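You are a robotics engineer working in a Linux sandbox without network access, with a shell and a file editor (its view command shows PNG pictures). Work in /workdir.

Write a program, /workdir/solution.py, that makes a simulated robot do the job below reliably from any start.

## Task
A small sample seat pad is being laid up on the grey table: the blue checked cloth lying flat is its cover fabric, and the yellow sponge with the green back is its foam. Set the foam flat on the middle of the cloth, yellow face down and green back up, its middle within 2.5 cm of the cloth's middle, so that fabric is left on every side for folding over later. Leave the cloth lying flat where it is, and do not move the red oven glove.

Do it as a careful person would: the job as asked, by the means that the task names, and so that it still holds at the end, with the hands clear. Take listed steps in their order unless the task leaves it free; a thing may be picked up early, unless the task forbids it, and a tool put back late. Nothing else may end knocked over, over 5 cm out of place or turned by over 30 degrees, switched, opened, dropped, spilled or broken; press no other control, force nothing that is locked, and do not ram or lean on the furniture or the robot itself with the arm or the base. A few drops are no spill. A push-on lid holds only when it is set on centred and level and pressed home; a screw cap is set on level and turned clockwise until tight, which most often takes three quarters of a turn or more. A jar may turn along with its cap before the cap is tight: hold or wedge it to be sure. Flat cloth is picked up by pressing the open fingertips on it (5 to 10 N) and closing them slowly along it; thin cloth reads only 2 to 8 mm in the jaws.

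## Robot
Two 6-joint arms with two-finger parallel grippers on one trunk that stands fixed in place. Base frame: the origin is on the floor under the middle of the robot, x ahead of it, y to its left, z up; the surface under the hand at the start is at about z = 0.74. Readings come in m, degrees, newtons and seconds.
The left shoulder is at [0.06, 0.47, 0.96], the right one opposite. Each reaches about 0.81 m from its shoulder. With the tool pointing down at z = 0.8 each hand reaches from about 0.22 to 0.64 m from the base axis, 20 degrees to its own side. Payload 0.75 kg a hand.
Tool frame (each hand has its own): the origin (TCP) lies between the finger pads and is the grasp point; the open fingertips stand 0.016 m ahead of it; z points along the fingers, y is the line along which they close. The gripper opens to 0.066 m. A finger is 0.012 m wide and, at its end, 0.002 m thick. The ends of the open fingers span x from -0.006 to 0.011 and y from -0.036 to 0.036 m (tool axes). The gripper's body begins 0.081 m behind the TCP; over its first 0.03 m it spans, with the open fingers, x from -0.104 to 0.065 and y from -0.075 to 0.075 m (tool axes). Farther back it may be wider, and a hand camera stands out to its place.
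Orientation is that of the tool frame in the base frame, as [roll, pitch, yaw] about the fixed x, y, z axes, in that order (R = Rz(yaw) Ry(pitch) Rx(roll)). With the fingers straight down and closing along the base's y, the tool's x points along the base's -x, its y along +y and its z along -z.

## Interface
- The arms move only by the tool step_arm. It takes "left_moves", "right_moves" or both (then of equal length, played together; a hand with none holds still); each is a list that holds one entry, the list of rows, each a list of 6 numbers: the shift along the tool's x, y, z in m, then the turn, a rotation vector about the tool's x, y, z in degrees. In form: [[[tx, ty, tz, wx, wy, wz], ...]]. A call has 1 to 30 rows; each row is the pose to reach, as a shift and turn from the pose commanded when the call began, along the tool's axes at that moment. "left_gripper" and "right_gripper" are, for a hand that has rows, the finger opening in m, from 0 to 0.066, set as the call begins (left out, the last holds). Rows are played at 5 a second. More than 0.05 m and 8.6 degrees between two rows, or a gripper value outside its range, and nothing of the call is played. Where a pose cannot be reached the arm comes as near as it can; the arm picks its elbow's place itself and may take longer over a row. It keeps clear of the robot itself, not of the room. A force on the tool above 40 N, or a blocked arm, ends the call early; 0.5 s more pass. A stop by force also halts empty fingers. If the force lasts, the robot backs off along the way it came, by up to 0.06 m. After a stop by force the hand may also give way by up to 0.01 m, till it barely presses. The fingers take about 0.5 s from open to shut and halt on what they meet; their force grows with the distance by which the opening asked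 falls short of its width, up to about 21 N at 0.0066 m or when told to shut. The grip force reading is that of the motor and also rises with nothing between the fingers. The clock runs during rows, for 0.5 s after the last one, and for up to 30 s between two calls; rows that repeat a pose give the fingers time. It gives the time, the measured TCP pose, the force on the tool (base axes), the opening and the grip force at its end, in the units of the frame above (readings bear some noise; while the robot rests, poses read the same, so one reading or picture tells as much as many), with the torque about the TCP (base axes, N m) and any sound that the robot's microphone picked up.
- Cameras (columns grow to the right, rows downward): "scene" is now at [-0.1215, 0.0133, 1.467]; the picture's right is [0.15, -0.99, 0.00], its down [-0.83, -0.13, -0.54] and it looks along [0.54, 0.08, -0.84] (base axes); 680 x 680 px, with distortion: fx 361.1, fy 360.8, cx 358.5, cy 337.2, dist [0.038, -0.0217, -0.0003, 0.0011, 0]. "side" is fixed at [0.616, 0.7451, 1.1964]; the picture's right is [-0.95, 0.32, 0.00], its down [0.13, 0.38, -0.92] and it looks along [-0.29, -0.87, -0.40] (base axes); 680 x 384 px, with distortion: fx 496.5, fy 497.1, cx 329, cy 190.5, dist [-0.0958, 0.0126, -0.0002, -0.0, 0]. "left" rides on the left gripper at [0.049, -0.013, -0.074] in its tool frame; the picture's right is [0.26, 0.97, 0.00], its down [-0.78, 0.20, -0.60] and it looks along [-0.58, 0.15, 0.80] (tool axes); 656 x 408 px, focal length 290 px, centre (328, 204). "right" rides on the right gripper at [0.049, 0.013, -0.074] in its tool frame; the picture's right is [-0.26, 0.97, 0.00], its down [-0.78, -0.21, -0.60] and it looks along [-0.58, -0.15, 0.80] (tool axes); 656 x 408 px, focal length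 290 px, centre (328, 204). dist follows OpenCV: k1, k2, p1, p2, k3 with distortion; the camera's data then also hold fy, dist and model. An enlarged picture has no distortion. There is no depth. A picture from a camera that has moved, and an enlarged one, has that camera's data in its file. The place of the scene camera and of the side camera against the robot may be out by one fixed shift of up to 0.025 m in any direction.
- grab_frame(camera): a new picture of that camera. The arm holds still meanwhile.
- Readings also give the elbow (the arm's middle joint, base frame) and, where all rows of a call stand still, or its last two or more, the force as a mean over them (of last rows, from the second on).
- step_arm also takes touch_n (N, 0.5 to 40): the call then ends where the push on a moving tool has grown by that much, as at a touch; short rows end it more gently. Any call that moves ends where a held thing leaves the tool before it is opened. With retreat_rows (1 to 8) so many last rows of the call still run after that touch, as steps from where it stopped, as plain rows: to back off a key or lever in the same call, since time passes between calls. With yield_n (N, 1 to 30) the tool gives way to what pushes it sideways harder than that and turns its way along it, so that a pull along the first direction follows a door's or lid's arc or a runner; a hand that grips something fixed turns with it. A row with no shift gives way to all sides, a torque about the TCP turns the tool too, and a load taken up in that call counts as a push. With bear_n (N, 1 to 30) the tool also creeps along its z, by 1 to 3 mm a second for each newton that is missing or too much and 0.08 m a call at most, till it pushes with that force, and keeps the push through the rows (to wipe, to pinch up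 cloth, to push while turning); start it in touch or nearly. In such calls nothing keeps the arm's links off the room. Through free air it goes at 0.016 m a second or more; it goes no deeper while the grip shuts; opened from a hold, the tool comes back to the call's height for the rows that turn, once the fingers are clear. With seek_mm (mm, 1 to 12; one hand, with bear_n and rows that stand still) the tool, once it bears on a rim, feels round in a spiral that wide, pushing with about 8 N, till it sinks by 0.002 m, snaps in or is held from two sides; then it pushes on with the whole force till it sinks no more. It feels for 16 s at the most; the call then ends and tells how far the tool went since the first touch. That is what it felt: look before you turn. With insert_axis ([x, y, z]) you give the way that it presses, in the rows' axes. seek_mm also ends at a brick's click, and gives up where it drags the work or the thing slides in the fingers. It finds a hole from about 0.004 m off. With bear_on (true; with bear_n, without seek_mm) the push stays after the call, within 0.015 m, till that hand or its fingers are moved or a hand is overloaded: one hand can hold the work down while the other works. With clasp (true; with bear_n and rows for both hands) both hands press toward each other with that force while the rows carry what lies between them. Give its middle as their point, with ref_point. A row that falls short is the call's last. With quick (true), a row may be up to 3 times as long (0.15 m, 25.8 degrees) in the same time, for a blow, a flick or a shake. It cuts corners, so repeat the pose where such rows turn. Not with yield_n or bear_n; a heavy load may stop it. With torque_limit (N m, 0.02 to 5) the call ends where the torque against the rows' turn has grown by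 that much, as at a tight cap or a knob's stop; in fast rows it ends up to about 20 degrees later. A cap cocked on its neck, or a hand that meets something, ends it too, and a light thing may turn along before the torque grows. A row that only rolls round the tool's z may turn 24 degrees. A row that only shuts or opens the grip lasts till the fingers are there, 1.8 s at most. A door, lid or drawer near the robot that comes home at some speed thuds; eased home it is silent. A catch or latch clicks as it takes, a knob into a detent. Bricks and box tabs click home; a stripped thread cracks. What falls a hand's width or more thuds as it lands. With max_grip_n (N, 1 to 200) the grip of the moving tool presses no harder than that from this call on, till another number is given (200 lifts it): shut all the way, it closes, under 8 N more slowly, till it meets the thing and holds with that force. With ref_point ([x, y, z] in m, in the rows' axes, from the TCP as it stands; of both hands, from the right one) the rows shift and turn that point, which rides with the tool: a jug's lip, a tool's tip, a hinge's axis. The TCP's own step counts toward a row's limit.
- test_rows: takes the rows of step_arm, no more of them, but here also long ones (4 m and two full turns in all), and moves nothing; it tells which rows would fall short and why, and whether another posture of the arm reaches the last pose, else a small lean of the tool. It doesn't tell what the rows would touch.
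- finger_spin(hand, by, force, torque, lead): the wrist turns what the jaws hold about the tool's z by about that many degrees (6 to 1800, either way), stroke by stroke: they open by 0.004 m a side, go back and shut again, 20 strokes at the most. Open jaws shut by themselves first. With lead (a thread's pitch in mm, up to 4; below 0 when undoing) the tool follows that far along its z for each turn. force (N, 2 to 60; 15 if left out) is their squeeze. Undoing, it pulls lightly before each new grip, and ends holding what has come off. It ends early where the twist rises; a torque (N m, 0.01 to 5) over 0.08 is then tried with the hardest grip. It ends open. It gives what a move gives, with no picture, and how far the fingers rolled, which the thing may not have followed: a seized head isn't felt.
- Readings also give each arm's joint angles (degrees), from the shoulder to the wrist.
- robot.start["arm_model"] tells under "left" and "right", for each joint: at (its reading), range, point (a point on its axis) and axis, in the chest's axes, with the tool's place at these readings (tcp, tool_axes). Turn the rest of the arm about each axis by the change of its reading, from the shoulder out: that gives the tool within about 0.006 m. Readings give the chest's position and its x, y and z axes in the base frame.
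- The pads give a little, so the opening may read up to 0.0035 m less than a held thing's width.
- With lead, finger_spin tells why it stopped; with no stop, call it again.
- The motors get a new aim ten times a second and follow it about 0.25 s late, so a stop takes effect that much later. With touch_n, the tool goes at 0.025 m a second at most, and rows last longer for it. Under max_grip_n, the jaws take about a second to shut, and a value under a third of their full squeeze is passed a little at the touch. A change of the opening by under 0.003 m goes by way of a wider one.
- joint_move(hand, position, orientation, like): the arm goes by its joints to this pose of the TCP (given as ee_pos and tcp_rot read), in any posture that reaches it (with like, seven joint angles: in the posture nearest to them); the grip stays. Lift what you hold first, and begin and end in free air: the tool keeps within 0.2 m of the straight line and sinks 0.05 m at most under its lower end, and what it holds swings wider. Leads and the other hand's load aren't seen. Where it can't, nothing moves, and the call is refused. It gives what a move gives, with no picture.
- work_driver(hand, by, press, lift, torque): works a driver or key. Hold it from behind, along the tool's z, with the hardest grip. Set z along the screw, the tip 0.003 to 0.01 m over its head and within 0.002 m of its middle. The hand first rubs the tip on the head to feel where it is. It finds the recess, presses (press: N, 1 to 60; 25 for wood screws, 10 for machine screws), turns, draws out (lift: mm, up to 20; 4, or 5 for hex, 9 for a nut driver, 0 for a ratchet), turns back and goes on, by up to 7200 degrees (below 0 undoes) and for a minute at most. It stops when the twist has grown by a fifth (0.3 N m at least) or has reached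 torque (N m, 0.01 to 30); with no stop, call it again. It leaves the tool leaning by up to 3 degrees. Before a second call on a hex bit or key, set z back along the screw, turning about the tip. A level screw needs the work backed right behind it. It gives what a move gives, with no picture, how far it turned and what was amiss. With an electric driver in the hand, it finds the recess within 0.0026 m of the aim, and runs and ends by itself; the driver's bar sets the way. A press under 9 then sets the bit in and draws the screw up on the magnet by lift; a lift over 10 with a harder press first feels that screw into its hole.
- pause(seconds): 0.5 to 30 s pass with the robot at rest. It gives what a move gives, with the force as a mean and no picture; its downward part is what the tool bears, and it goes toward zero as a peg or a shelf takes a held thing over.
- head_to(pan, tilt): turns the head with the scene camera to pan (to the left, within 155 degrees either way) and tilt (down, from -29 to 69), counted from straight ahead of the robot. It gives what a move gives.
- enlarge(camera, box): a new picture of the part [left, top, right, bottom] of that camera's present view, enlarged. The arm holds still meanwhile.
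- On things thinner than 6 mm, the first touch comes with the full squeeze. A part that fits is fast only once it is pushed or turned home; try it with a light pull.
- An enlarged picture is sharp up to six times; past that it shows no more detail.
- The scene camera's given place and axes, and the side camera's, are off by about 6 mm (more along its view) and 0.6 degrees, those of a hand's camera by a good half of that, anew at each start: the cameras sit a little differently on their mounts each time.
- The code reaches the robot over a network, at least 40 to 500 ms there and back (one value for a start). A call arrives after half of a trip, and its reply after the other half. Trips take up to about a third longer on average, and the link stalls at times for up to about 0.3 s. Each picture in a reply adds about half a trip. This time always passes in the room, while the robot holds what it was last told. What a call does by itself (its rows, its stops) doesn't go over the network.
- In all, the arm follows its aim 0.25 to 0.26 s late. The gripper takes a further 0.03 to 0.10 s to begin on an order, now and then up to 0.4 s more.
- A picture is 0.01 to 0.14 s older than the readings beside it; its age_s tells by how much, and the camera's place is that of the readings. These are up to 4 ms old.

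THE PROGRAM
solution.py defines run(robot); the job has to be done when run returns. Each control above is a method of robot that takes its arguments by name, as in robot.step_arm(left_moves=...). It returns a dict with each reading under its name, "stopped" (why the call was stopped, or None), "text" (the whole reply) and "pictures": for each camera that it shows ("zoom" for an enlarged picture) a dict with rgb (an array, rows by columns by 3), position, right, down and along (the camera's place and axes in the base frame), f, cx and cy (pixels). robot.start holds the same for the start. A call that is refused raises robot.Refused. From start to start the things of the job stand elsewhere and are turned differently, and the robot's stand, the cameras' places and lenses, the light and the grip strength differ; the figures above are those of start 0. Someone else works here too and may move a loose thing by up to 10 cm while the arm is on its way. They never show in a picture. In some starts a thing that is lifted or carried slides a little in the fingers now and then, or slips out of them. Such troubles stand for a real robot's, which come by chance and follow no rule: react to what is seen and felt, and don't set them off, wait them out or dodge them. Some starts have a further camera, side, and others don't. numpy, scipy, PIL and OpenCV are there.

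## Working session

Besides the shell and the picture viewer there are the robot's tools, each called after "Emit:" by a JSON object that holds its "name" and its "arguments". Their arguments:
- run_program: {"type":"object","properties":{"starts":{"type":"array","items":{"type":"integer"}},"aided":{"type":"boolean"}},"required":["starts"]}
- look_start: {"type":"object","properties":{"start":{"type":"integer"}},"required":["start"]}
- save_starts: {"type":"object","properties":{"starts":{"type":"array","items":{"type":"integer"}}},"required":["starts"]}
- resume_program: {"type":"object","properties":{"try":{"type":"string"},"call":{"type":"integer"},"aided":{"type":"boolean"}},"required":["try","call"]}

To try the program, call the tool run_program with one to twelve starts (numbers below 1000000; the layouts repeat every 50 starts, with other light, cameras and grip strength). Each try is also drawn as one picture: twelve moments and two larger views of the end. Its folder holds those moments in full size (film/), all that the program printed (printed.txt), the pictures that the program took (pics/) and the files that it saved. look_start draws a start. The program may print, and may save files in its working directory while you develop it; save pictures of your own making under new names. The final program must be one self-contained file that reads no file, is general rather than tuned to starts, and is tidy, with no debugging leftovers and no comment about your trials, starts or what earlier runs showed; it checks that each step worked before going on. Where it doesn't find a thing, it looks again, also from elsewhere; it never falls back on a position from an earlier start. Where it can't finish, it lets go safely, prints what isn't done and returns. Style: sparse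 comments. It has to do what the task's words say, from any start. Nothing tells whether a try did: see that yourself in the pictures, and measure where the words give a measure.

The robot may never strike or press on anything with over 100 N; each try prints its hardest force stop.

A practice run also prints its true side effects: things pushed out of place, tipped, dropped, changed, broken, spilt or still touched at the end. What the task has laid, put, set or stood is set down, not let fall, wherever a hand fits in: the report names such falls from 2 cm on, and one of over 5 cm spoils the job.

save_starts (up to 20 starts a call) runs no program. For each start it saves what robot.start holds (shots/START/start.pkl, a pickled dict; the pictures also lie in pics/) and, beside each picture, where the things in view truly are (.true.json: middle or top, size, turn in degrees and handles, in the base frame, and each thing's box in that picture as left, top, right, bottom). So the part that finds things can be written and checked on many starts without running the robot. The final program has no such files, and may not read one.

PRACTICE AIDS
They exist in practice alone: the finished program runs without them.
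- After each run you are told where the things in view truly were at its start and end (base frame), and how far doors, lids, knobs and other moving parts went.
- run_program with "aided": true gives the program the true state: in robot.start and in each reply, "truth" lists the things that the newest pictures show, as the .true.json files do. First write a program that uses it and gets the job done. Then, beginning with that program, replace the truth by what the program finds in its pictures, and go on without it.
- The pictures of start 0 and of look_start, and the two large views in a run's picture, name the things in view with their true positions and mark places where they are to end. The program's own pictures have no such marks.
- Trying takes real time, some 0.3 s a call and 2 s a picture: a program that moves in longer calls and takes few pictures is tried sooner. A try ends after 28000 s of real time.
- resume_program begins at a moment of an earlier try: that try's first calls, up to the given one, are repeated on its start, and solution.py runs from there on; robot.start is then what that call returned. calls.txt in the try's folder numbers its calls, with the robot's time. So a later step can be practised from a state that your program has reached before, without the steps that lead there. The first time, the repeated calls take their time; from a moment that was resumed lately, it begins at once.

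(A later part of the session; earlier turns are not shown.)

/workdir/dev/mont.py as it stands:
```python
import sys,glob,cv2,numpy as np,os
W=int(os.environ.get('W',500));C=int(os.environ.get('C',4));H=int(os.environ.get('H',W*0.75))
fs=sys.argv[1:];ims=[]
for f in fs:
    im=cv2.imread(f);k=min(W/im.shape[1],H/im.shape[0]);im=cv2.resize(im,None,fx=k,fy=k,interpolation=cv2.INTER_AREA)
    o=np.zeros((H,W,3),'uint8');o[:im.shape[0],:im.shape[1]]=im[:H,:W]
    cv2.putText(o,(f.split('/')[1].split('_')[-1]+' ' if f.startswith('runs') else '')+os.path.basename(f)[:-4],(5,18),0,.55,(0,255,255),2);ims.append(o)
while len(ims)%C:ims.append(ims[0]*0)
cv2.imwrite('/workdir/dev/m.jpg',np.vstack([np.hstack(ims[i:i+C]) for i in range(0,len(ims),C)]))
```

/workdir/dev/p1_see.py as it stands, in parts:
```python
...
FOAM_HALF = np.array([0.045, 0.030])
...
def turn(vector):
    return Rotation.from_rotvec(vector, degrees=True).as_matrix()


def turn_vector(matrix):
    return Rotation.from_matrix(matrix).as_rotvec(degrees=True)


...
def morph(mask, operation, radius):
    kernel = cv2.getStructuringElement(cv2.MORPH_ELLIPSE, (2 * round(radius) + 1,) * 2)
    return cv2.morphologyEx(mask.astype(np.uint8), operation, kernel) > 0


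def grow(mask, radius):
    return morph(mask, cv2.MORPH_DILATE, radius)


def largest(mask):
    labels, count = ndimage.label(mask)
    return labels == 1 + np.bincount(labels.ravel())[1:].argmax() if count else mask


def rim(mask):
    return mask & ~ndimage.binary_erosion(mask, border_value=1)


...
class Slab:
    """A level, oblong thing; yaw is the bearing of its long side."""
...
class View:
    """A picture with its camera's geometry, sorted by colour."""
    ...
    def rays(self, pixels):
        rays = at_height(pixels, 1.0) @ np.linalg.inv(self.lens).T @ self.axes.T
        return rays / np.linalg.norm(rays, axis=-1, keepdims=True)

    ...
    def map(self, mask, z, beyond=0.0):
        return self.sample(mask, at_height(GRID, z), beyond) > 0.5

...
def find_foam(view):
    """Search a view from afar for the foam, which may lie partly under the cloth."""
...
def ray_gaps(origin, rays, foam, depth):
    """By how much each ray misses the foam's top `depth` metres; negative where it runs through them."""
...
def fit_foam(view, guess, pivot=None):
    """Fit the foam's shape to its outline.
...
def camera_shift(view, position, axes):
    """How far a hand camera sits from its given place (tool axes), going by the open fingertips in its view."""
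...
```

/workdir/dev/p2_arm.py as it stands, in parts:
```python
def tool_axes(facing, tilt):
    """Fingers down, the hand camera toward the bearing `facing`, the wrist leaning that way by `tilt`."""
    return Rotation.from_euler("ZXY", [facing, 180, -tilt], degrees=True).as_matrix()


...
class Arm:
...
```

```bash
cd /workdir; for s in 9 1; do head -24 runs/006_start$s/printed.txt | sed 's/ C\[.*//' | grep -v grab_frame; done; C=3 W=560 H=350 python3 dev/mont.py runs/006_start*/pics/*_zoom.png
```

```text
  #1 t3.1 l n12 p[0.3199,0.158,0.8722] r[179.3,0.4,90.6] F[1.0,-0.1,5.9] w0.0661 g0.0 | S[0.32,0.162,0.756] yaw90 top0.772
  #2 t4.5 l n3 p[0.3176,0.1567,0.8306] r[179.8,0.1,89.5] F[2.4,-0.9,5.5] w0.0661 g0.2 | S[0.32,0.162,0.756] yaw90 top0.772
  = camera_shift [-0.0007  0.0034  0.0024]
  = fit_foam (<[0.3168 0.1601] yaw90.9 top0.7812> rv[-0.  1.  0.])
     tip err [ 0.0005 -0.0008] clear 0.03338112883918676 rot [-0.2813  0.1161 -1.3747]
  #4 t6.0 l n1 p[0.3135,0.1556,0.8153] r[179.9,0.0,90.5] F[3.0,-0.2,5.6] w0.0661 g0.1 | S[0.32,0.162,0.756] yaw90 top0.772
  = fit_foam (<[0.3164 0.1613] yaw91.1 top0.7800> rv[0.2 1.1 0. ])
     tip err [-0.0016  0.0032] clear 0.01928039922819713 rot [-0.6828 -0.1153 -0.5503]
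  #6 t7.4 l n1 p[0.3132,0.1565,0.8057] r[179.1,0.1,91.3] F[1.5,-1.0,6.4] w0.0661 g0.2 | S[0.32,0.162,0.756] yaw90 top0.772
  = fit_foam (<[0.3165 0.1614] yaw91.0 top0.7800> rv[0.2 1.1 0. ])
     tip err [-0.0008  0.0034] clear 0.009713452961237046 rot [-0.0632 -0.0508  0.2991]
  #8 t8.8 l n1 p[0.3128,0.1572,0.8026] r[179.0,0.1,91.3] F[1.4,-1.2,6.2] w0.0661 g0.0 | S[0.32,0.162,0.756] yaw90 top0.772
  = fit_foam (<[0.3166 0.1617] yaw91.1 top0.7796> rv[0.2 1.  0. ])
     tip err [-0.0004  0.0039] clear 0.006991555992215903 rot [ 0.0394 -0.1002  0.1544]
  #10 t11.2 l n6 p[0.3151,0.1567,0.7773] r[178.9,0.6,90.7] F[2.5,-2.6,7.7] w0.0661 g0.1 | S[0.321,0.162,0.757] yaw90 top0.776
  = fit_foam (<[0.3195 0.1619] yaw91.1 top0.7790> rv[ 0.7 -2.9  0. ])
     tip err [-0.0011  0.001 ] clear -0.018317213199358306
  #12 enlarge side | S[0.321,0.162,0.757] yaw90 top0.776
  #13 t13.4 l n3 p[0.3033,0.1641,0.8326] r[-177.7,-1.8,91.4] F[-0.6,-0.9,-10.5] w0.0661 g0.1 | S[0.314,0.168,0.756] yaw92 top0.772
  #1 t3.1 l n12 p[0.4087,0.24,0.8711] r[179.3,25.5,89.6] F[-6.8,1.6,2.6] w0.0659 g0.0 | S[0.411,0.243,0.756] yaw90 top0.772
  #2 t4.5 l n3 p[0.4098,0.2404,0.834] r[-179.9,25.2,89.8] F[3.3,-3.2,5.3] w0.0659 g0.1 | S[0.411,0.243,0.756] yaw90 top0.772
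  = camera_shift [ 0.0062  0.0011 -0.0093]
  = fit_foam (<[0.4075 0.252 ] yaw85.5 top0.7754> rv[-1.8  1.3  0. ])
     tip err [-0.0148 -0.0033] clear 0.04245596982847455 rot [1.1648 1.1178 4.1961]
  #4 t6.7 l n2 p[0.4031,0.2503,0.8109] r[179.1,24.1,85.4] F[1.2,-1.2,4.9] w0.0659 g0.0 | S[0.411,0.243,0.756] yaw90 top0.772
  = fit_foam (<[0.4051 0.248 ] yaw85.4 top0.7738> rv[-3.5  2.2  0. ])
     tip err [-0.0014  0.0023] clear 0.02094971753256114 rot [-0.2356  1.399   0.4942]
  #6 t8.3 l n1 p[0.4018,0.2496,0.7998] r[178.9,22.7,84.8] F[-0.2,1.3,4.5] w0.0659 g0.0 | S[0.411,0.243,0.756] yaw90 top0.772
  = fit_foam (<[0.4056 0.2479] yaw85.5 top0.7737> rv[-3.3  2.   0. ])
     tip err [-0.0019  0.0041] clear 0.009966165890086365 rot [-0.4975  0.5918 -0.0124]
  #8 t9.9 l n1 p[0.401,0.2478,0.7955] r[179.0,22.1,85.3] F[-7.1,4.2,5.0] w0.0659 g0.0 | S[0.411,0.243,0.756] yaw90 top0.772
  = fit_foam (<[0.4056 0.2476] yaw85.4 top0.7735> rv[-3.2  2.2  0. ])
     tip err [-0.0033  0.0048] clear 0.005801367707016891 rot [-0.5691  0.1986  0.5956]
  #10 t12.5 l n6 p[0.4053,0.2469,0.7727] r[177.6,22.1,84.7] F[-2.3,3.4,8.9] w0.0659 g0.0 | S[0.413,0.243,0.759] yaw90 top0.779
  = fit_foam (<[0.4027 0.2534] yaw87.8 top0.7800> rv[-7.2 -4.   0. ])
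     tip err [-0.0044 -0.0008] clear -0.016852376769788124
  #12 enlarge side | S[0.413,0.243,0.759] yaw90 top0.78
  #13 t15.1 l n3 p[0.3931,0.2497,0.8307] r[-176.4,19.1,86.4] F[-2.5,2.3,-8.8] w0.0659 g0.1 | S[0.404,0.244,0.756] yaw93 top0.772
```

View /workdir/dev/m.jpg

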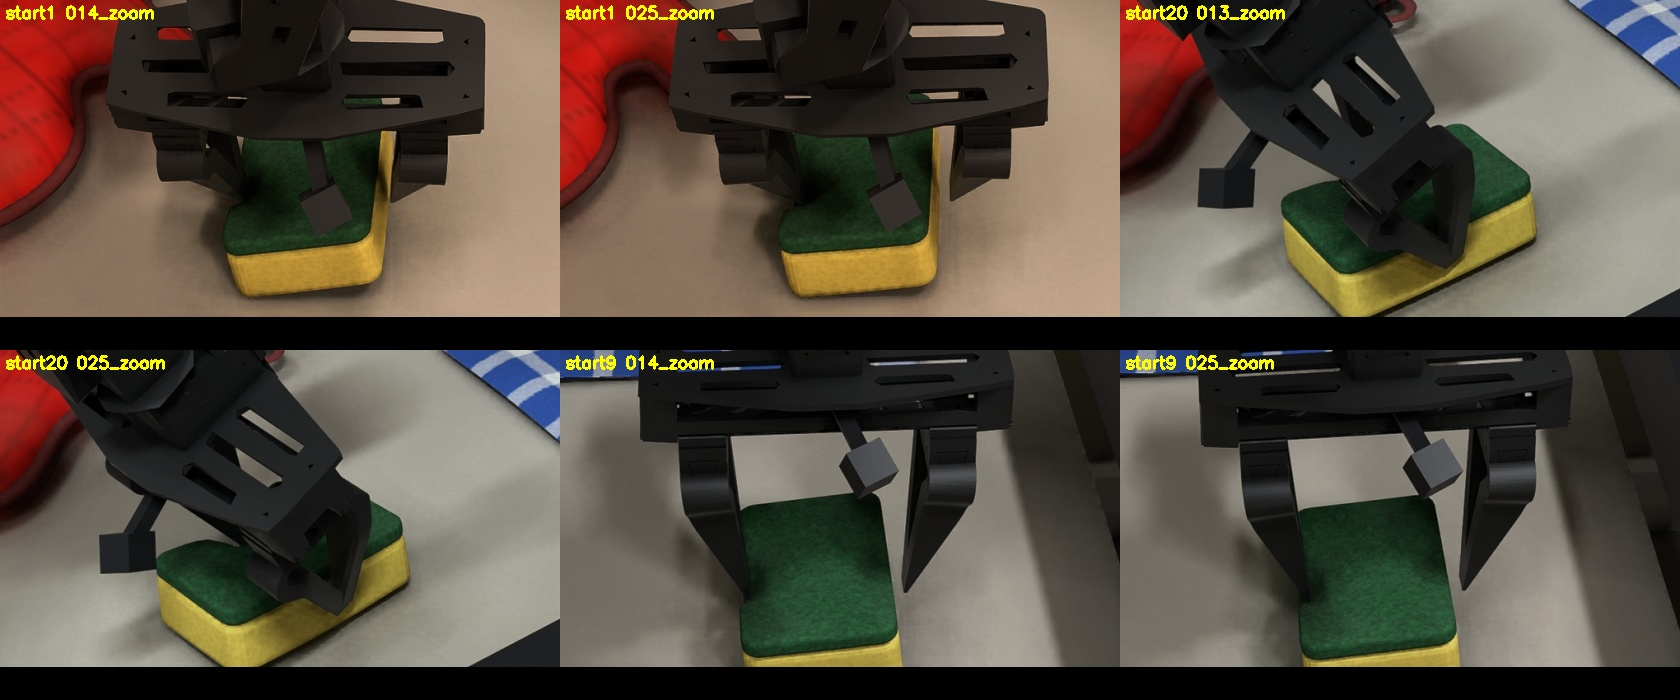

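```bash
cd /workdir && cat > dev/e3.py <<'E'


def run(robot):
    import pickle
    rd = dict(robot.start); arms = [Arm(robot, rd, h) for h in ('left', 'right')]
    cmd = {a.name: (a.position, Rotation.from_euler('xyz', [180, 0, 180], degrees=True).as_matrix()) for a in arms}
    log = []
    def go(p, f, t, speed):
        rows = {}; n = 1; D = {}
        for a in arms:
            P = np.array(p) * [1, a.side, 1]; R = tool_axes(f * a.side, t); p0, R0 = cmd[a.name]
            D[a.name] = np.r_[R0.T @ (P - p0), turn_vector(R0.T @ R)]; cmd[a.name] = P, R
            n = max(n, int(np.ceil(np.linalg.norm(D[a.name][:3]) * 5 / speed)), int(np.ceil(np.linalg.norm(D[a.name][3:]) / 8)))
        r = robot.step_arm(**{h + '_moves': [[(d * (i + 1) / n).tolist() for i in range(n)]] for h, d in D.items()})
        log.append((dict(cmd), r, n)); print(r['stopped'])
    p = np.array([.36, .22, .92]); go(p, 90, 0, .2)
    for d, sp in [((0,0,-40),.08),((0,0,-10),.08),((0,0,0),.1),((2,0,0),.1),((2,0,0),.1),((2,0,0),.1),((-2,0,0),.1),((-2,0,0),.1),((-2,0,0),.1),((-2,0,0),.1),((0,0,-20),.025),
                  ((0,0,8),.1),((0,0,8),.1),((0,0,8),.1),((0,0,8),.1),((0,0,30),.1),((0,0,0),.1),((60,0,0),.1),((0,60,0),.1),((-60,0,0),.1),((0,-60,0),.1),((0,0,0),.1),((0,0,-30),.05)]:
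        p = p + np.array(d) / 1000; go(p, 90, 0, sp)
    p = np.array([.42, .12, .88]); go(p, 90, 40, .2)
    for d, sp in [((0,0,-30),.08),((0,-15,0),.03),((0,15,0),.03),((0,40,0),.05),((0,0,40),.1),((20,0,0),.1),((-20,0,0),.1)]:
        p = p + np.array(d) / 1000; go(p, 90, 40, sp)
    pickle.dump((robot.start['arm_model'], robot.start['chest position'], log), open('lag.pkl', 'wb'))
E
cat dev/p1_see.py dev/p2_arm.py dev/e3.py > solution.py
```

```text
(no output)
```

Emit:
{"name": "run_program", "arguments": {"starts": [0,9,1,20], "aided": true}}

```text
start 0: the program ran to its end; ended at 42 s after 32 calls; force stops 0; side effects: none; picture: runs/007_start0/film.png
truly, at the start (base frame, m): sponge middle [0.299, 0.03, 0.756]; staff table top [0.43, -0.225, 0.74], turned 90.0 degrees; tea towel middle [0.37, -0.152, 0.743], its own corners [[0.537, -0.266, 0.741], [0.535, -0.261, 0.743], [0.528, -0.262, 0.744], [0.524, -0.262, 0.746]], 26% lying open; oven glove middle [0.568, 0.08, 0.754], turned 90.0 degrees
truly, at the end (base frame, m): sponge middle [0.299, 0.03, 0.756]; staff table top [0.43, -0.225, 0.74], turned 90.0 degrees; tea towel middle [0.37, -0.152, 0.743], its own corners [[0.537, -0.266, 0.741], [0.535, -0.261, 0.743], [0.528, -0.262, 0.744], [0.524, -0.262, 0.746]], 26% lying open; oven glove middle [0.568, 0.08, 0.754], turned 90.0 degrees
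None
None
None
None
None
None
None
None
None
None
None
None
None
None
None
None
None
None
None
None
None
None
None
None
None
None
None
None
None
None
None
None

start 9: the program ran to its end; ended at 40 s after 32 calls; force stops 0; side effects: none; picture: runs/007_start9/film.png
truly, at the start (base frame, m): sponge middle [0.32, 0.162, 0.756]; staff table top [0.48, -0.225, 0.74], turned 90.0 degrees; tea towel middle [0.42, -0.152, 0.743], its own corners [[0.587, -0.266, 0.741], [0.585, -0.261, 0.743], [0.578, -0.262, 0.744], [0.574, -0.262, 0.746]], 26% lying open; oven glove middle [0.674, 0.129, 0.754], turned 90.0 degrees
truly, at the end (base frame, m): sponge middle [0.32, 0.162, 0.756]; staff table top [0.48, -0.225, 0.74], turned 90.0 degrees; tea towel middle [0.42, -0.152, 0.743], its own corners [[0.587, -0.266, 0.741], [0.585, -0.261, 0.743], [0.578, -0.262, 0.744], [0.574, -0.262, 0.746]], 26% lying open; oven glove middle [0.674, 0.129, 0.754], turned 90.0 degrees
None
None
None
None
None
None
None
None
None
None
None
None
None
None
None
None
None
None
None
None
None
None
None
None
None
None
None
None
None
None
None
None

start 1: the program ran to its end; ended at 43 s after 32 calls; force stops 0; side effects: none; picture: runs/007_start1/film.png
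truly, at the start (base frame, m): sponge middle [0.411, 0.243, 0.756]; staff table top [0.43, -0.175, 0.74], turned 90.0 degrees; tea towel middle [0.37, -0.102, 0.743], its own corners [[0.537, -0.216, 0.741], [0.535, -0.211, 0.743], [0.529, -0.212, 0.744], [0.524, -0.212, 0.746]], 26% lying open; oven glove middle [0.568, 0.125, 0.754], turned 90.0 degrees
truly, at the end (base frame, m): sponge middle [0.411, 0.243, 0.756]; staff table top [0.43, -0.175, 0.74], turned 90.0 degrees; tea towel middle [0.37, -0.102, 0.743], its own corners [[0.537, -0.216, 0.741], [0.535, -0.211, 0.743], [0.529, -0.212, 0.744], [0.524, -0.212, 0.746]], 26% lying open; oven glove middle [0.568, 0.125, 0.754], turned 90.0 degrees
None
None
None
None
None
None
None
None
None
None
None
None
None
None
None
None
None
None
None
None
None
None
None
None
None
None
None
None
None
None
None
None

start 20: the program ran to its end; ended at 35 s after 32 calls; force stops 0; side effects: none; picture: runs/007_start20/film.png
truly, at the start (base frame, m): sponge middle [0.358, 0.178, 0.756]; staff table top [0.43, -0.175, 0.74], turned 90.0 degrees; tea towel middle [0.37, -0.102, 0.743], its own corners [[0.537, -0.216, 0.741], [0.535, -0.211, 0.743], [0.528, -0.212, 0.744], [0.524, -0.212, 0.746]], 26% lying open; oven glove middle [0.568, 0.237, 0.754], turned 90.0 degrees
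truly, at the end (base frame, m): sponge middle [0.358, 0.178, 0.756]; staff table top [0.43, -0.175, 0.74], turned 90.0 degrees; tea towel middle [0.37, -0.102, 0.743], its own corners [[0.537, -0.216, 0.741], [0.535, -0.211, 0.743], [0.528, -0.212, 0.744], [0.524, -0.212, 0.746]], 26% lying open; oven glove middle [0.568, 0.237, 0.754], turned 90.0 degrees
None
None
None
None
None
None
None
None
None
None
None
None
None
None
None
None
None
None
None
None
None
None
None
None
None
None
None
None
None
None
None
None
```

```bash
cd /workdir && cat > dev/lag.py <<'E'
import sys,pickle,glob
sys.path.insert(0,'dev')
from p1_see import *
np.set_printoptions(precision=2,suppress=True,linewidth=220,sign=' ',floatmode='fixed')
def fk(m,q):
    R=np.eye(3);t=np.zeros(3);A=[];P=[]
    for i in range(7):
        a=np.array(m['axis'][i]);p=np.array(m['point'][i])
        if not a.any():continue
        A.append(R@a);P.append(R@p+t)
        r=turn(a*(q[i]-m['at'][i]));t=t+R@(p-r@p);R=R@r
    tcp=R@m['tcp']+t;A=np.array(A);P=np.array(P)
    return tcp,np.vstack([np.cross(A,tcp-P).T,A.T])
for k,f in enumerate(sorted(glob.glob('runs/007*/lag.pkl'))):
    am,ch,log=pickle.load(open(f,'rb'))
    for h in('left','right'):
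        q0=None;E=[];T=[];DQ=[]
        for cmd,r,n in log:
            q=np.array(r[h+'_joint angles']);tcp,J=fk(am[h],q);q=np.delete(q,2)
            Rm=Rotation.from_euler('xyz',r[h+'_tcp_rot'],degrees=True).as_matrix()
            dx=np.r_[cmd[h][0]-r[h+'_ee_pos'],np.radians(turn_vector(cmd[h][1]@Rm.T))]
            e=np.degrees(np.linalg.solve(J,dx));tau=J.T@np.r_[r[h+'_ft_force'],r[h+'_moment']]
            dq=q-q0 if q0 is not None else q*0;q0=q;E.append(e);T.append(tau);DQ.append(dq)
            if k==0 and h=='left':print(r['time_s'],n,'dq',dq.round(1),'e',e,'tau',tau,((tcp+ch-r[h+'_ee_pos'])*1000).round(0))
        E,T,DQ=map(np.array,(E,T,DQ))
        print(f,h)
        print('  up  ',np.array([np.median(E[DQ[:,j]>.4,j]) for j in range(6)]),np.array([np.std(E[DQ[:,j]>.4,j]) for j in range(6)]),np.array([np.median(T[DQ[:,j]>.4,j]) for j in range(6)]))
        print('  down',np.array([np.median(E[DQ[:,j]<-.4,j]) for j in range(6)]),np.array([np.std(E[DQ[:,j]<-.4,j]) for j in range(6)]),np.array([np.median(T[DQ[:,j]<-.4,j]) for j in range(6)]))
        fit=[np.polyfit(T[:,j],E[:,j],1) for j in range(6)]
        print('  deg/Nm',np.array(fit)[:,0],'res',np.array([np.std(np.polyval(fit[j],T[:,j])-E[:,j]) for j in range(6)]))
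E
python3 dev/lag.py
```

```text
3.1 12 dq [ 0.00  0.00  0.00  0.00  0.00 -0.00] e [-0.16 -1.05  1.05 -0.19 -1.43 -0.40] tau [-0.06 -0.71 -4.96  0.10 -2.80  0.05] [-1.00 -0.00 -0.00]
4.5 3 dq [-0.10  1.60  3.60 -0.10 -6.80 -0.10] e [-0.08  0.86  1.00 -0.10 -1.65 -0.23] tau [-0.06 -2.20 -2.29  0.08 -0.32  0.08] [-1.00  0.00 -1.00]
5.5 1 dq [ 0.00  0.90  0.90  0.00 -1.80  0.00] e [-0.08  0.87  0.82 -0.10 -1.48 -0.23] tau [-0.26 -2.11 -1.98 -0.01 -0.16  0.06] [-1.00  0.00  0.00]
6.5 1 dq [ 0.00  0.10  0.00  0.00 -0.10  0.00] e [-0.09  0.77  0.86 -0.09 -1.57 -0.25] tau [ 0.29 -2.00 -1.82  0.23 -0.09  0.06] [-0.00  0.00 -0.00]
7.5 1 dq [-0.10  0.20  0.00  0.00  0.00 -0.10] e [-0.22  0.87  0.38 -0.07 -1.32 -0.29] tau [ 0.33  0.00  2.20  0.23  1.44  0.05] [-0.00  0.00 -0.00]
8.5 1 dq [-0.10  0.30 -0.10  0.00  0.00 -0.20] e [-0.22  0.83  0.04 -0.14 -1.17 -0.25] tau [ 0.63  0.87  4.82  0.35  2.65  0.05] [-0.00 -0.00  0.00]
9.5 1 dq [-0.30  0.10 -0.30  0.00  0.10 -0.30] e [-0.09  0.91  0.03 -0.13 -1.24 -0.12] tau [ 0.37  1.01  4.60  0.26  2.37  0.04] [-0.00 -0.00  0.00]
10.6 1 dq [ 0.00  0.10  0.00  0.00  0.00  0.00] e [ 0.10  0.56  0.46 -0.13 -1.31  0.07] tau [-0.09  0.48  2.36 -0.04  1.21 -0.04] [-1.00 -0.00  0.00]
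11.6 1 dq [ 0.00  0.10 -0.10  0.00  0.00  0.00] e [ 0.23  0.30  0.84 -0.13 -1.43  0.20] tau [-0.25 -1.61 -2.63 -0.09 -0.94 -0.02] [-0.00 -0.00 -0.00]
12.6 1 dq [ 0.30  0.00  0.30  0.00  0.00  0.20] e [ 0.16  0.04  0.94 -0.10 -1.56  0.21] tau [-0.26 -1.60 -3.16 -0.09 -1.15  0.00] [-0.00 -0.00 -0.00]
13.6 1 dq [ 0.10  0.00  0.40 -0.10 -0.10  0.20] e [ 0.14 -0.14  0.92 -0.09 -1.49  0.18] tau [-0.09 -1.07 -3.45 -0.00 -1.55  0.01] [-0.00  1.00 -0.00]
15.4 5 dq [ 0.10  1.00  1.40  0.00 -3.40  0.10] e [ 0.08  0.87  0.86 -0.02 -1.58 -0.01] tau [ 0.10 -2.37 -2.23  0.08 -0.23  0.02] [-0.00  0.00  0.00]
16.4 1 dq [ 0.00  0.00  0.00  0.00  0.80  0.00] e [ 0.06  0.05  0.26 -0.09 -1.03  0.11] tau [-0.22  0.73  0.96 -0.07  0.07  0.01] [ 0.00  0.00  0.00]
17.6 1 dq [ 0.00  0.00 -0.20  0.00  1.40  0.00] e [ 0.05 -0.84 -0.05 -0.05 -1.03  0.06] tau [-0.42  3.03  2.31 -0.10 -0.04  0.03] [ 0.00  0.00  0.00]
18.6 1 dq [ 0.10 -0.60 -0.60  0.00  1.40  0.00] e [ 0.05 -1.07  0.06 -0.04 -1.05  0.05] tau [-0.09  3.14  2.46 -0.05 -0.02 -0.03] [-1.00 -0.00  0.00]
19.6 1 dq [ 0.00 -0.80 -0.70  0.00  1.40  0.00] e [ 0.02 -1.04  0.20 -0.05 -1.08  0.03] tau [-0.18  2.77  1.35 -0.06 -0.60 -0.00] [-1.00  0.00 -0.00]
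20.8 2 dq [ 0.00 -2.50 -2.60  0.10  5.20  0.00] e [ 0.03 -1.13  0.14 -0.12 -1.01  0.07] tau [ 0.01  2.75  1.56 -0.01 -0.52 -0.02] [-0.00 -0.00 -0.00]
21.8 1 dq [ 0.00 -0.10 -0.10  0.00  0.20  0.00] e [ 0.02 -1.07  0.23 -0.12 -1.16  0.05] tau [ 0.07  3.05  2.08  0.10 -0.34  0.02] [-0.00 -0.00  0.00]
23.2 3 dq [ -4.90   6.30 -12.00   0.00   3.90  -4.80] e [-0.16  0.86 -0.08 -0.10 -1.08 -0.23] tau [ 0.02  1.33  4.81  0.09  2.58  0.07] [-0.00 -0.00 -0.00]
24.8 4 dq [-6.90 -3.20  7.10  0.00 -2.40 -6.90] e [-0.18 -1.36  1.13 -0.16 -1.51 -0.12] tau [ 0.35 -0.33 -4.76  0.20 -2.85  0.02] [-0.00 -0.00 -0.00]
26.2 3 dq [ 4.20 -9.10 12.40  0.00 -3.60  4.10] e [ 0.17 -1.10  1.12 -0.11 -1.49  0.21] tau [-0.43  0.11 -4.36 -0.25 -2.70 -0.02] [-1.00 -0.00  0.00]
27.6 3 dq [ 7.50  4.00 -7.30  0.00  2.00  7.60] e [ 0.10  0.88  0.14 -0.06 -1.24  0.02] tau [-0.43  1.53  4.93 -0.22  2.36 -0.00] [-0.00 -0.00 -0.00]
28.6 1 dq [ 0.10  0.20 -0.30  0.00  0.10  0.10] e [ 0.02  0.71  0.37 -0.06 -1.30 -0.06] tau [-0.36  1.10  4.81 -0.15  2.49 -0.00] [-0.00 -0.00  0.00]
30.2 4 dq [ 0.00  2.50  2.10 -0.10 -4.90  0.00] e [ 0.02  0.95  0.84 -0.10 -1.59 -0.03] tau [-0.15 -2.02 -1.94 -0.04 -0.14  0.01] [-0.00  0.00 -0.00]
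32.0 5 dq [ -8.20  10.20  -4.50  50.40 -15.80 -42.20] e [-0.24  0.95 -0.19  1.60 -1.04 -1.81] tau [ 2.06 -0.11  3.74 -0.58  2.67 -0.02] [ 0.00  1.00  0.00]
33.2 2 dq [-0.10  3.50  0.20  4.40 -2.70 -5.40] e [-0.08  0.92  0.68  1.30 -0.98 -1.90] tau [ 0.00 -2.62 -2.47  0.58 -0.13 -0.06] [-0.00 -0.00  0.00]
34.6 3 dq [ 1.40  1.20 -1.20 -0.30 -0.50  1.70] e [ 0.24  0.86 -0.28  0.94 -1.01 -1.15] tau [ 1.16 -0.35  3.64 -0.61  2.42  0.03] [-0.00 -0.00  0.00]
36.1 3 dq [-1.30  0.10  1.30  0.40  0.10 -2.00] e [-0.17 -0.30  0.62  1.30 -0.67 -1.67] tau [-0.44 -0.30 -3.12  0.59 -1.79 -0.04] [-0.00  0.00 -1.00]
38.0 5 dq [-4.80 -1.90  5.00  1.20  1.80 -5.90] e [-0.18 -1.20  0.58  0.94 -0.56 -1.40] tau [-1.06  1.44 -3.53  0.58 -2.70 -0.05] [-1.00 -0.00 -0.00]
39.4 3 dq [-0.10 -4.90 -0.70 -4.70  3.70  6.70] e [-0.09 -1.19 -0.22  0.58 -0.68 -0.83] tau [ 0.30  4.00  2.66 -0.71 -0.33  0.03] [-0.00 -0.00  0.00]
40.6 2 dq [-1.20  0.80 -4.70 -1.50  2.00  1.30] e [-0.16  0.79 -0.14  0.61 -0.74 -0.98] tau [ 1.36  0.24  3.76 -0.66  2.00  0.06] [-0.00  0.00  0.00]
41.8 2 dq [ 0.90 -0.70  3.60  1.00 -1.50 -0.60] e [ 0.20 -1.25  0.89  1.03 -1.21 -1.42] tau [-1.91  1.48 -3.23  0.38 -2.41 -0.02] [-0.00  0.00  0.00]
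runs/007_start0/lag.pkl left
  up   [ 0.19  0.87  0.86  1.17 -1.03 -0.83] [ 0.05  0.04  0.18  0.26  0.20  0.55] [-0.43 -1.18 -3.12  0.48 -0.03  0.03]
  down [-0.17 -1.16 -0.08  0.59 -1.49 -1.42] [ 0.03  0.10  0.17  0.01  0.25  0.68] [ 0.18  2.11  3.64 -0.68 -0.19 -0.02]
  deg/Nm [-0.08 -0.28 -0.12  0.01  0.02  5.07] res [ 0.13  0.73  0.19  0.52  0.29  0.60]
runs/007_start0/lag.pkl right
  up   [ 0.18  0.50  0.76  1.33 -0.43 -0.32] [ 0.05  0.18  0.18  0.36  0.19  0.42] [-0.14 -1.14 -3.30  0.50  0.04  0.05]
  down [-0.16 -1.56 -0.38  0.51 -0.97 -0.97] [ 0.08  0.11  0.21  0.03  0.35  0.42] [-0.04  2.08  3.61 -0.68 -0.26 -0.05]
  deg/Nm [-0.05 -0.27 -0.13 -0.02  0.02  4.00] res [ 0.14  0.70  0.25  0.45  0.40  0.41]
runs/007_start1/lag.pkl left
  up   [ 0.18  0.58  0.83  1.06 -0.38 -0.42] [ 0.12  0.12  0.10  0.27  0.18  0.34] [-0.20 -0.88 -3.87  0.60  0.30  0.03]
  down [-0.24 -1.53 -0.21  0.38 -0.87 -1.05] [ 0.07  0.16  0.17  0.00  0.13  0.31] [ 0.25  2.20  4.55 -0.92 -0.31 -0.06]
  deg/Nm [-0.02 -0.26 -0.12  0.01  0.04  2.99] res [ 0.15  0.79  0.17  0.45  0.25  0.38]
runs/007_start1/lag.pkl right
  up   [ 0.08  0.73  1.06  1.02 -0.88 -0.67] [ 0.07  0.13  0.19  0.18  0.25  0.49] [-0.12 -1.20 -3.48  0.58  0.21  0.04]
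  down [-0.26 -1.59 -0.03  0.46 -1.47 -1.27] [ 0.05  0.06  0.24  0.02  0.34  0.58] [ 0.03  1.27  4.36 -0.83 -0.26 -0.06]
  deg/Nm [-0.01 -0.26 -0.13  0.13  0.05  2.54] res [ 0.13  0.87  0.22  0.41  0.36  0.56]
runs/007_start20/lag.pkl left
  up   [ 0.15  0.58  0.75  1.16 -0.41 -0.60] [ 0.03  0.14  0.19  0.31  0.10  0.53] [-0.23 -0.90 -2.85  0.52 -0.30  0.01]
  down [-0.20 -1.61 -0.22  0.69 -0.96 -1.34] [ 0.05  0.18  0.16  0.03  0.19  0.54] [ 0.06  2.41  3.90 -0.78 -0.20 -0.02]
  deg/Nm [-0.05 -0.31 -0.14  0.04  0.02 -1.30] res [ 0.17  0.74  0.19  0.55  0.29  0.57]
runs/007_start20/lag.pkl right
  up   [ 0.20  0.66  0.84  0.92 -0.59 -0.56] [ 0.09  0.10  0.13  0.19  0.08  0.58] [-0.11 -0.36 -2.99  0.59 -0.22  0.01]
  down [-0.24 -1.47 -0.11  0.33 -1.09 -1.27] [ 0.05  0.12  0.15  0.02  0.14  0.60] [ 0.06  2.31  3.69 -0.79 -0.17 -0.05]
  deg/Nm [-0.10 -0.31 -0.13  0.14  0.04  4.30] res [ 0.17  0.76  0.14  0.41  0.26  0.60]
runs/007_start9/lag.pkl left
  up   [ 0.17  0.71  0.66  0.93 -0.41 -0.17] [ 0.10  0.15  0.12  0.25  0.11  0.36] [-0.27 -2.10 -2.68  0.44 -0.57  0.05]
  down [-0.14 -1.62 -0.14  0.22 -0.97 -0.83] [ 0.06  0.11  0.23  0.03  0.16  0.36] [ 0.36  2.12  3.01 -0.63  0.08 -0.08]
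  deg/Nm [-0.06 -0.38 -0.13  0.16  0.02  0.94] res [ 0.13  0.77  0.18  0.30  0.29  0.33]
runs/007_start9/lag.pkl right
  up   [ 0.19  0.79  0.72  0.91 -0.72 -0.50] [ 0.13  0.15  0.23  0.16  0.10  0.35] [-0.25 -1.16 -4.05  0.66  0.07  0.05]
  down [-0.20 -1.29 -0.37  0.39 -1.32 -1.07] [ 0.14  0.12  0.24  0.05  0.29  0.33] [ 0.45  2.25  4.50 -0.81 -0.55 -0.06]
  deg/Nm [-0.05 -0.24 -0.13  0.06  0.06  3.54] res [ 0.14  0.79  0.23  0.44  0.30  0.38]
```

```bash
cd /workdir && cat > dev/size.py <<'E'
import sys,pickle,glob,json
sys.path.insert(0,'dev')
import p1_see as S
from p1_see import *
np.set_printoptions(precision=4,suppress=True,linewidth=200)
def outl(view):
    green = ndimage.binary_fill_holes(view.green)
    whole = morph(green | view.yellow, cv2.MORPH_CLOSE, 3)
    whole = ndimage.binary_fill_holes(largest(grow(whole, 5)) & whole)
    return [view.rays(np.argwhere(rim(m))[::2, ::-1]) for m in (green&whole,whole)]
# distant, calibrated views: size with the bottom on the table
for f in ['runs/005_start0/snap04_side.pkl','runs/005_start0/snap05_scene.pkl']:
    v=View(pickle.load(open(f,'rb'))['pictures']['zoom']);o=outl(v);g=find_foam(v)
    def res(q):
        S.FOAM_CORNER=q[7];s=Slab(q[:2],q[2],q[3:5],.74+q[5])
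        gap=np.r_[ray_gaps(v.origin,o[0],s,q[6]),ray_gaps(v.origin,o[1],s,q[5])]/.001
        return gap/np.sqrt(1+np.where(gap<0,gap**2,gap/2))
    print(least_squares(res,np.r_[g.xy,g.yaw,.045,.03,.03,.007,.008],x_scale=[1e-3,1e-3,1]+[1e-3]*5).x)
for s in (9,1,20):
    V=[];sh=None
    for f in sorted(glob.glob(f'runs/006_start{s}/c*_left.pkl'))[:4]:
        d=pickle.load(open(f,'rb'));v=View(d['pictures']['left']);p=np.array(d['left_ee_pos']);R=Rotation.from_euler('xyz',d['left_tcp_rot'],degrees=True).as_matrix()
        sh=camera_shift(v,p,R) if sh is None else sh;v.origin+=R@sh;V.append((v,p,outl(v)))
    def res(q):
        S.FOAM_CORNER=q[6];s=Slab(q[:2],q[2],q[3:5],q[5]);L=turn([q[7],q[8],0])
        gap=np.concatenate([ray_gaps(p+L@(v.origin-p),o[0]@L.T,s,.007) for v,p,o in V[1:]])/.001
        return gap/np.sqrt(1+np.where(gap<0,gap**2,gap/2))
    g=fit_foam(v,Slab(p[:2],90,FOAM_HALF,.77),p)[0]
    r=least_squares(res,np.r_[g.xy,g.yaw,.045,.03,g.top,.008,0,0],x_scale=[1e-3,1e-3,1]+[1e-3]*4+[1,1]);print(s,r.x,np.median(abs(r.fun)))
E
python3 dev/size.py
```

```text
[ 0.3158  0.0435 90.4941  0.0453  0.031   0.0305  0.0068  0.0074]
[ 0.2973  0.0204 90.0946  0.0471  0.0339  0.024   0.0006  0.0088]
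9 [ 0.3173  0.1627 90.7476  0.0451  0.031   0.7778  0.0078  2.6293  0.3492] 0.10054171348098911
1 [ 0.4055  0.2509 85.4866  0.0431  0.0291  0.7762  0.0075 -2.9806  1.8163] 0.10193450042075909
20 [ 0.3568  0.1779 93.0797  0.0471  0.0318  0.7713  0.0077 -1.6171  1.0157] 0.10849527098163662
```

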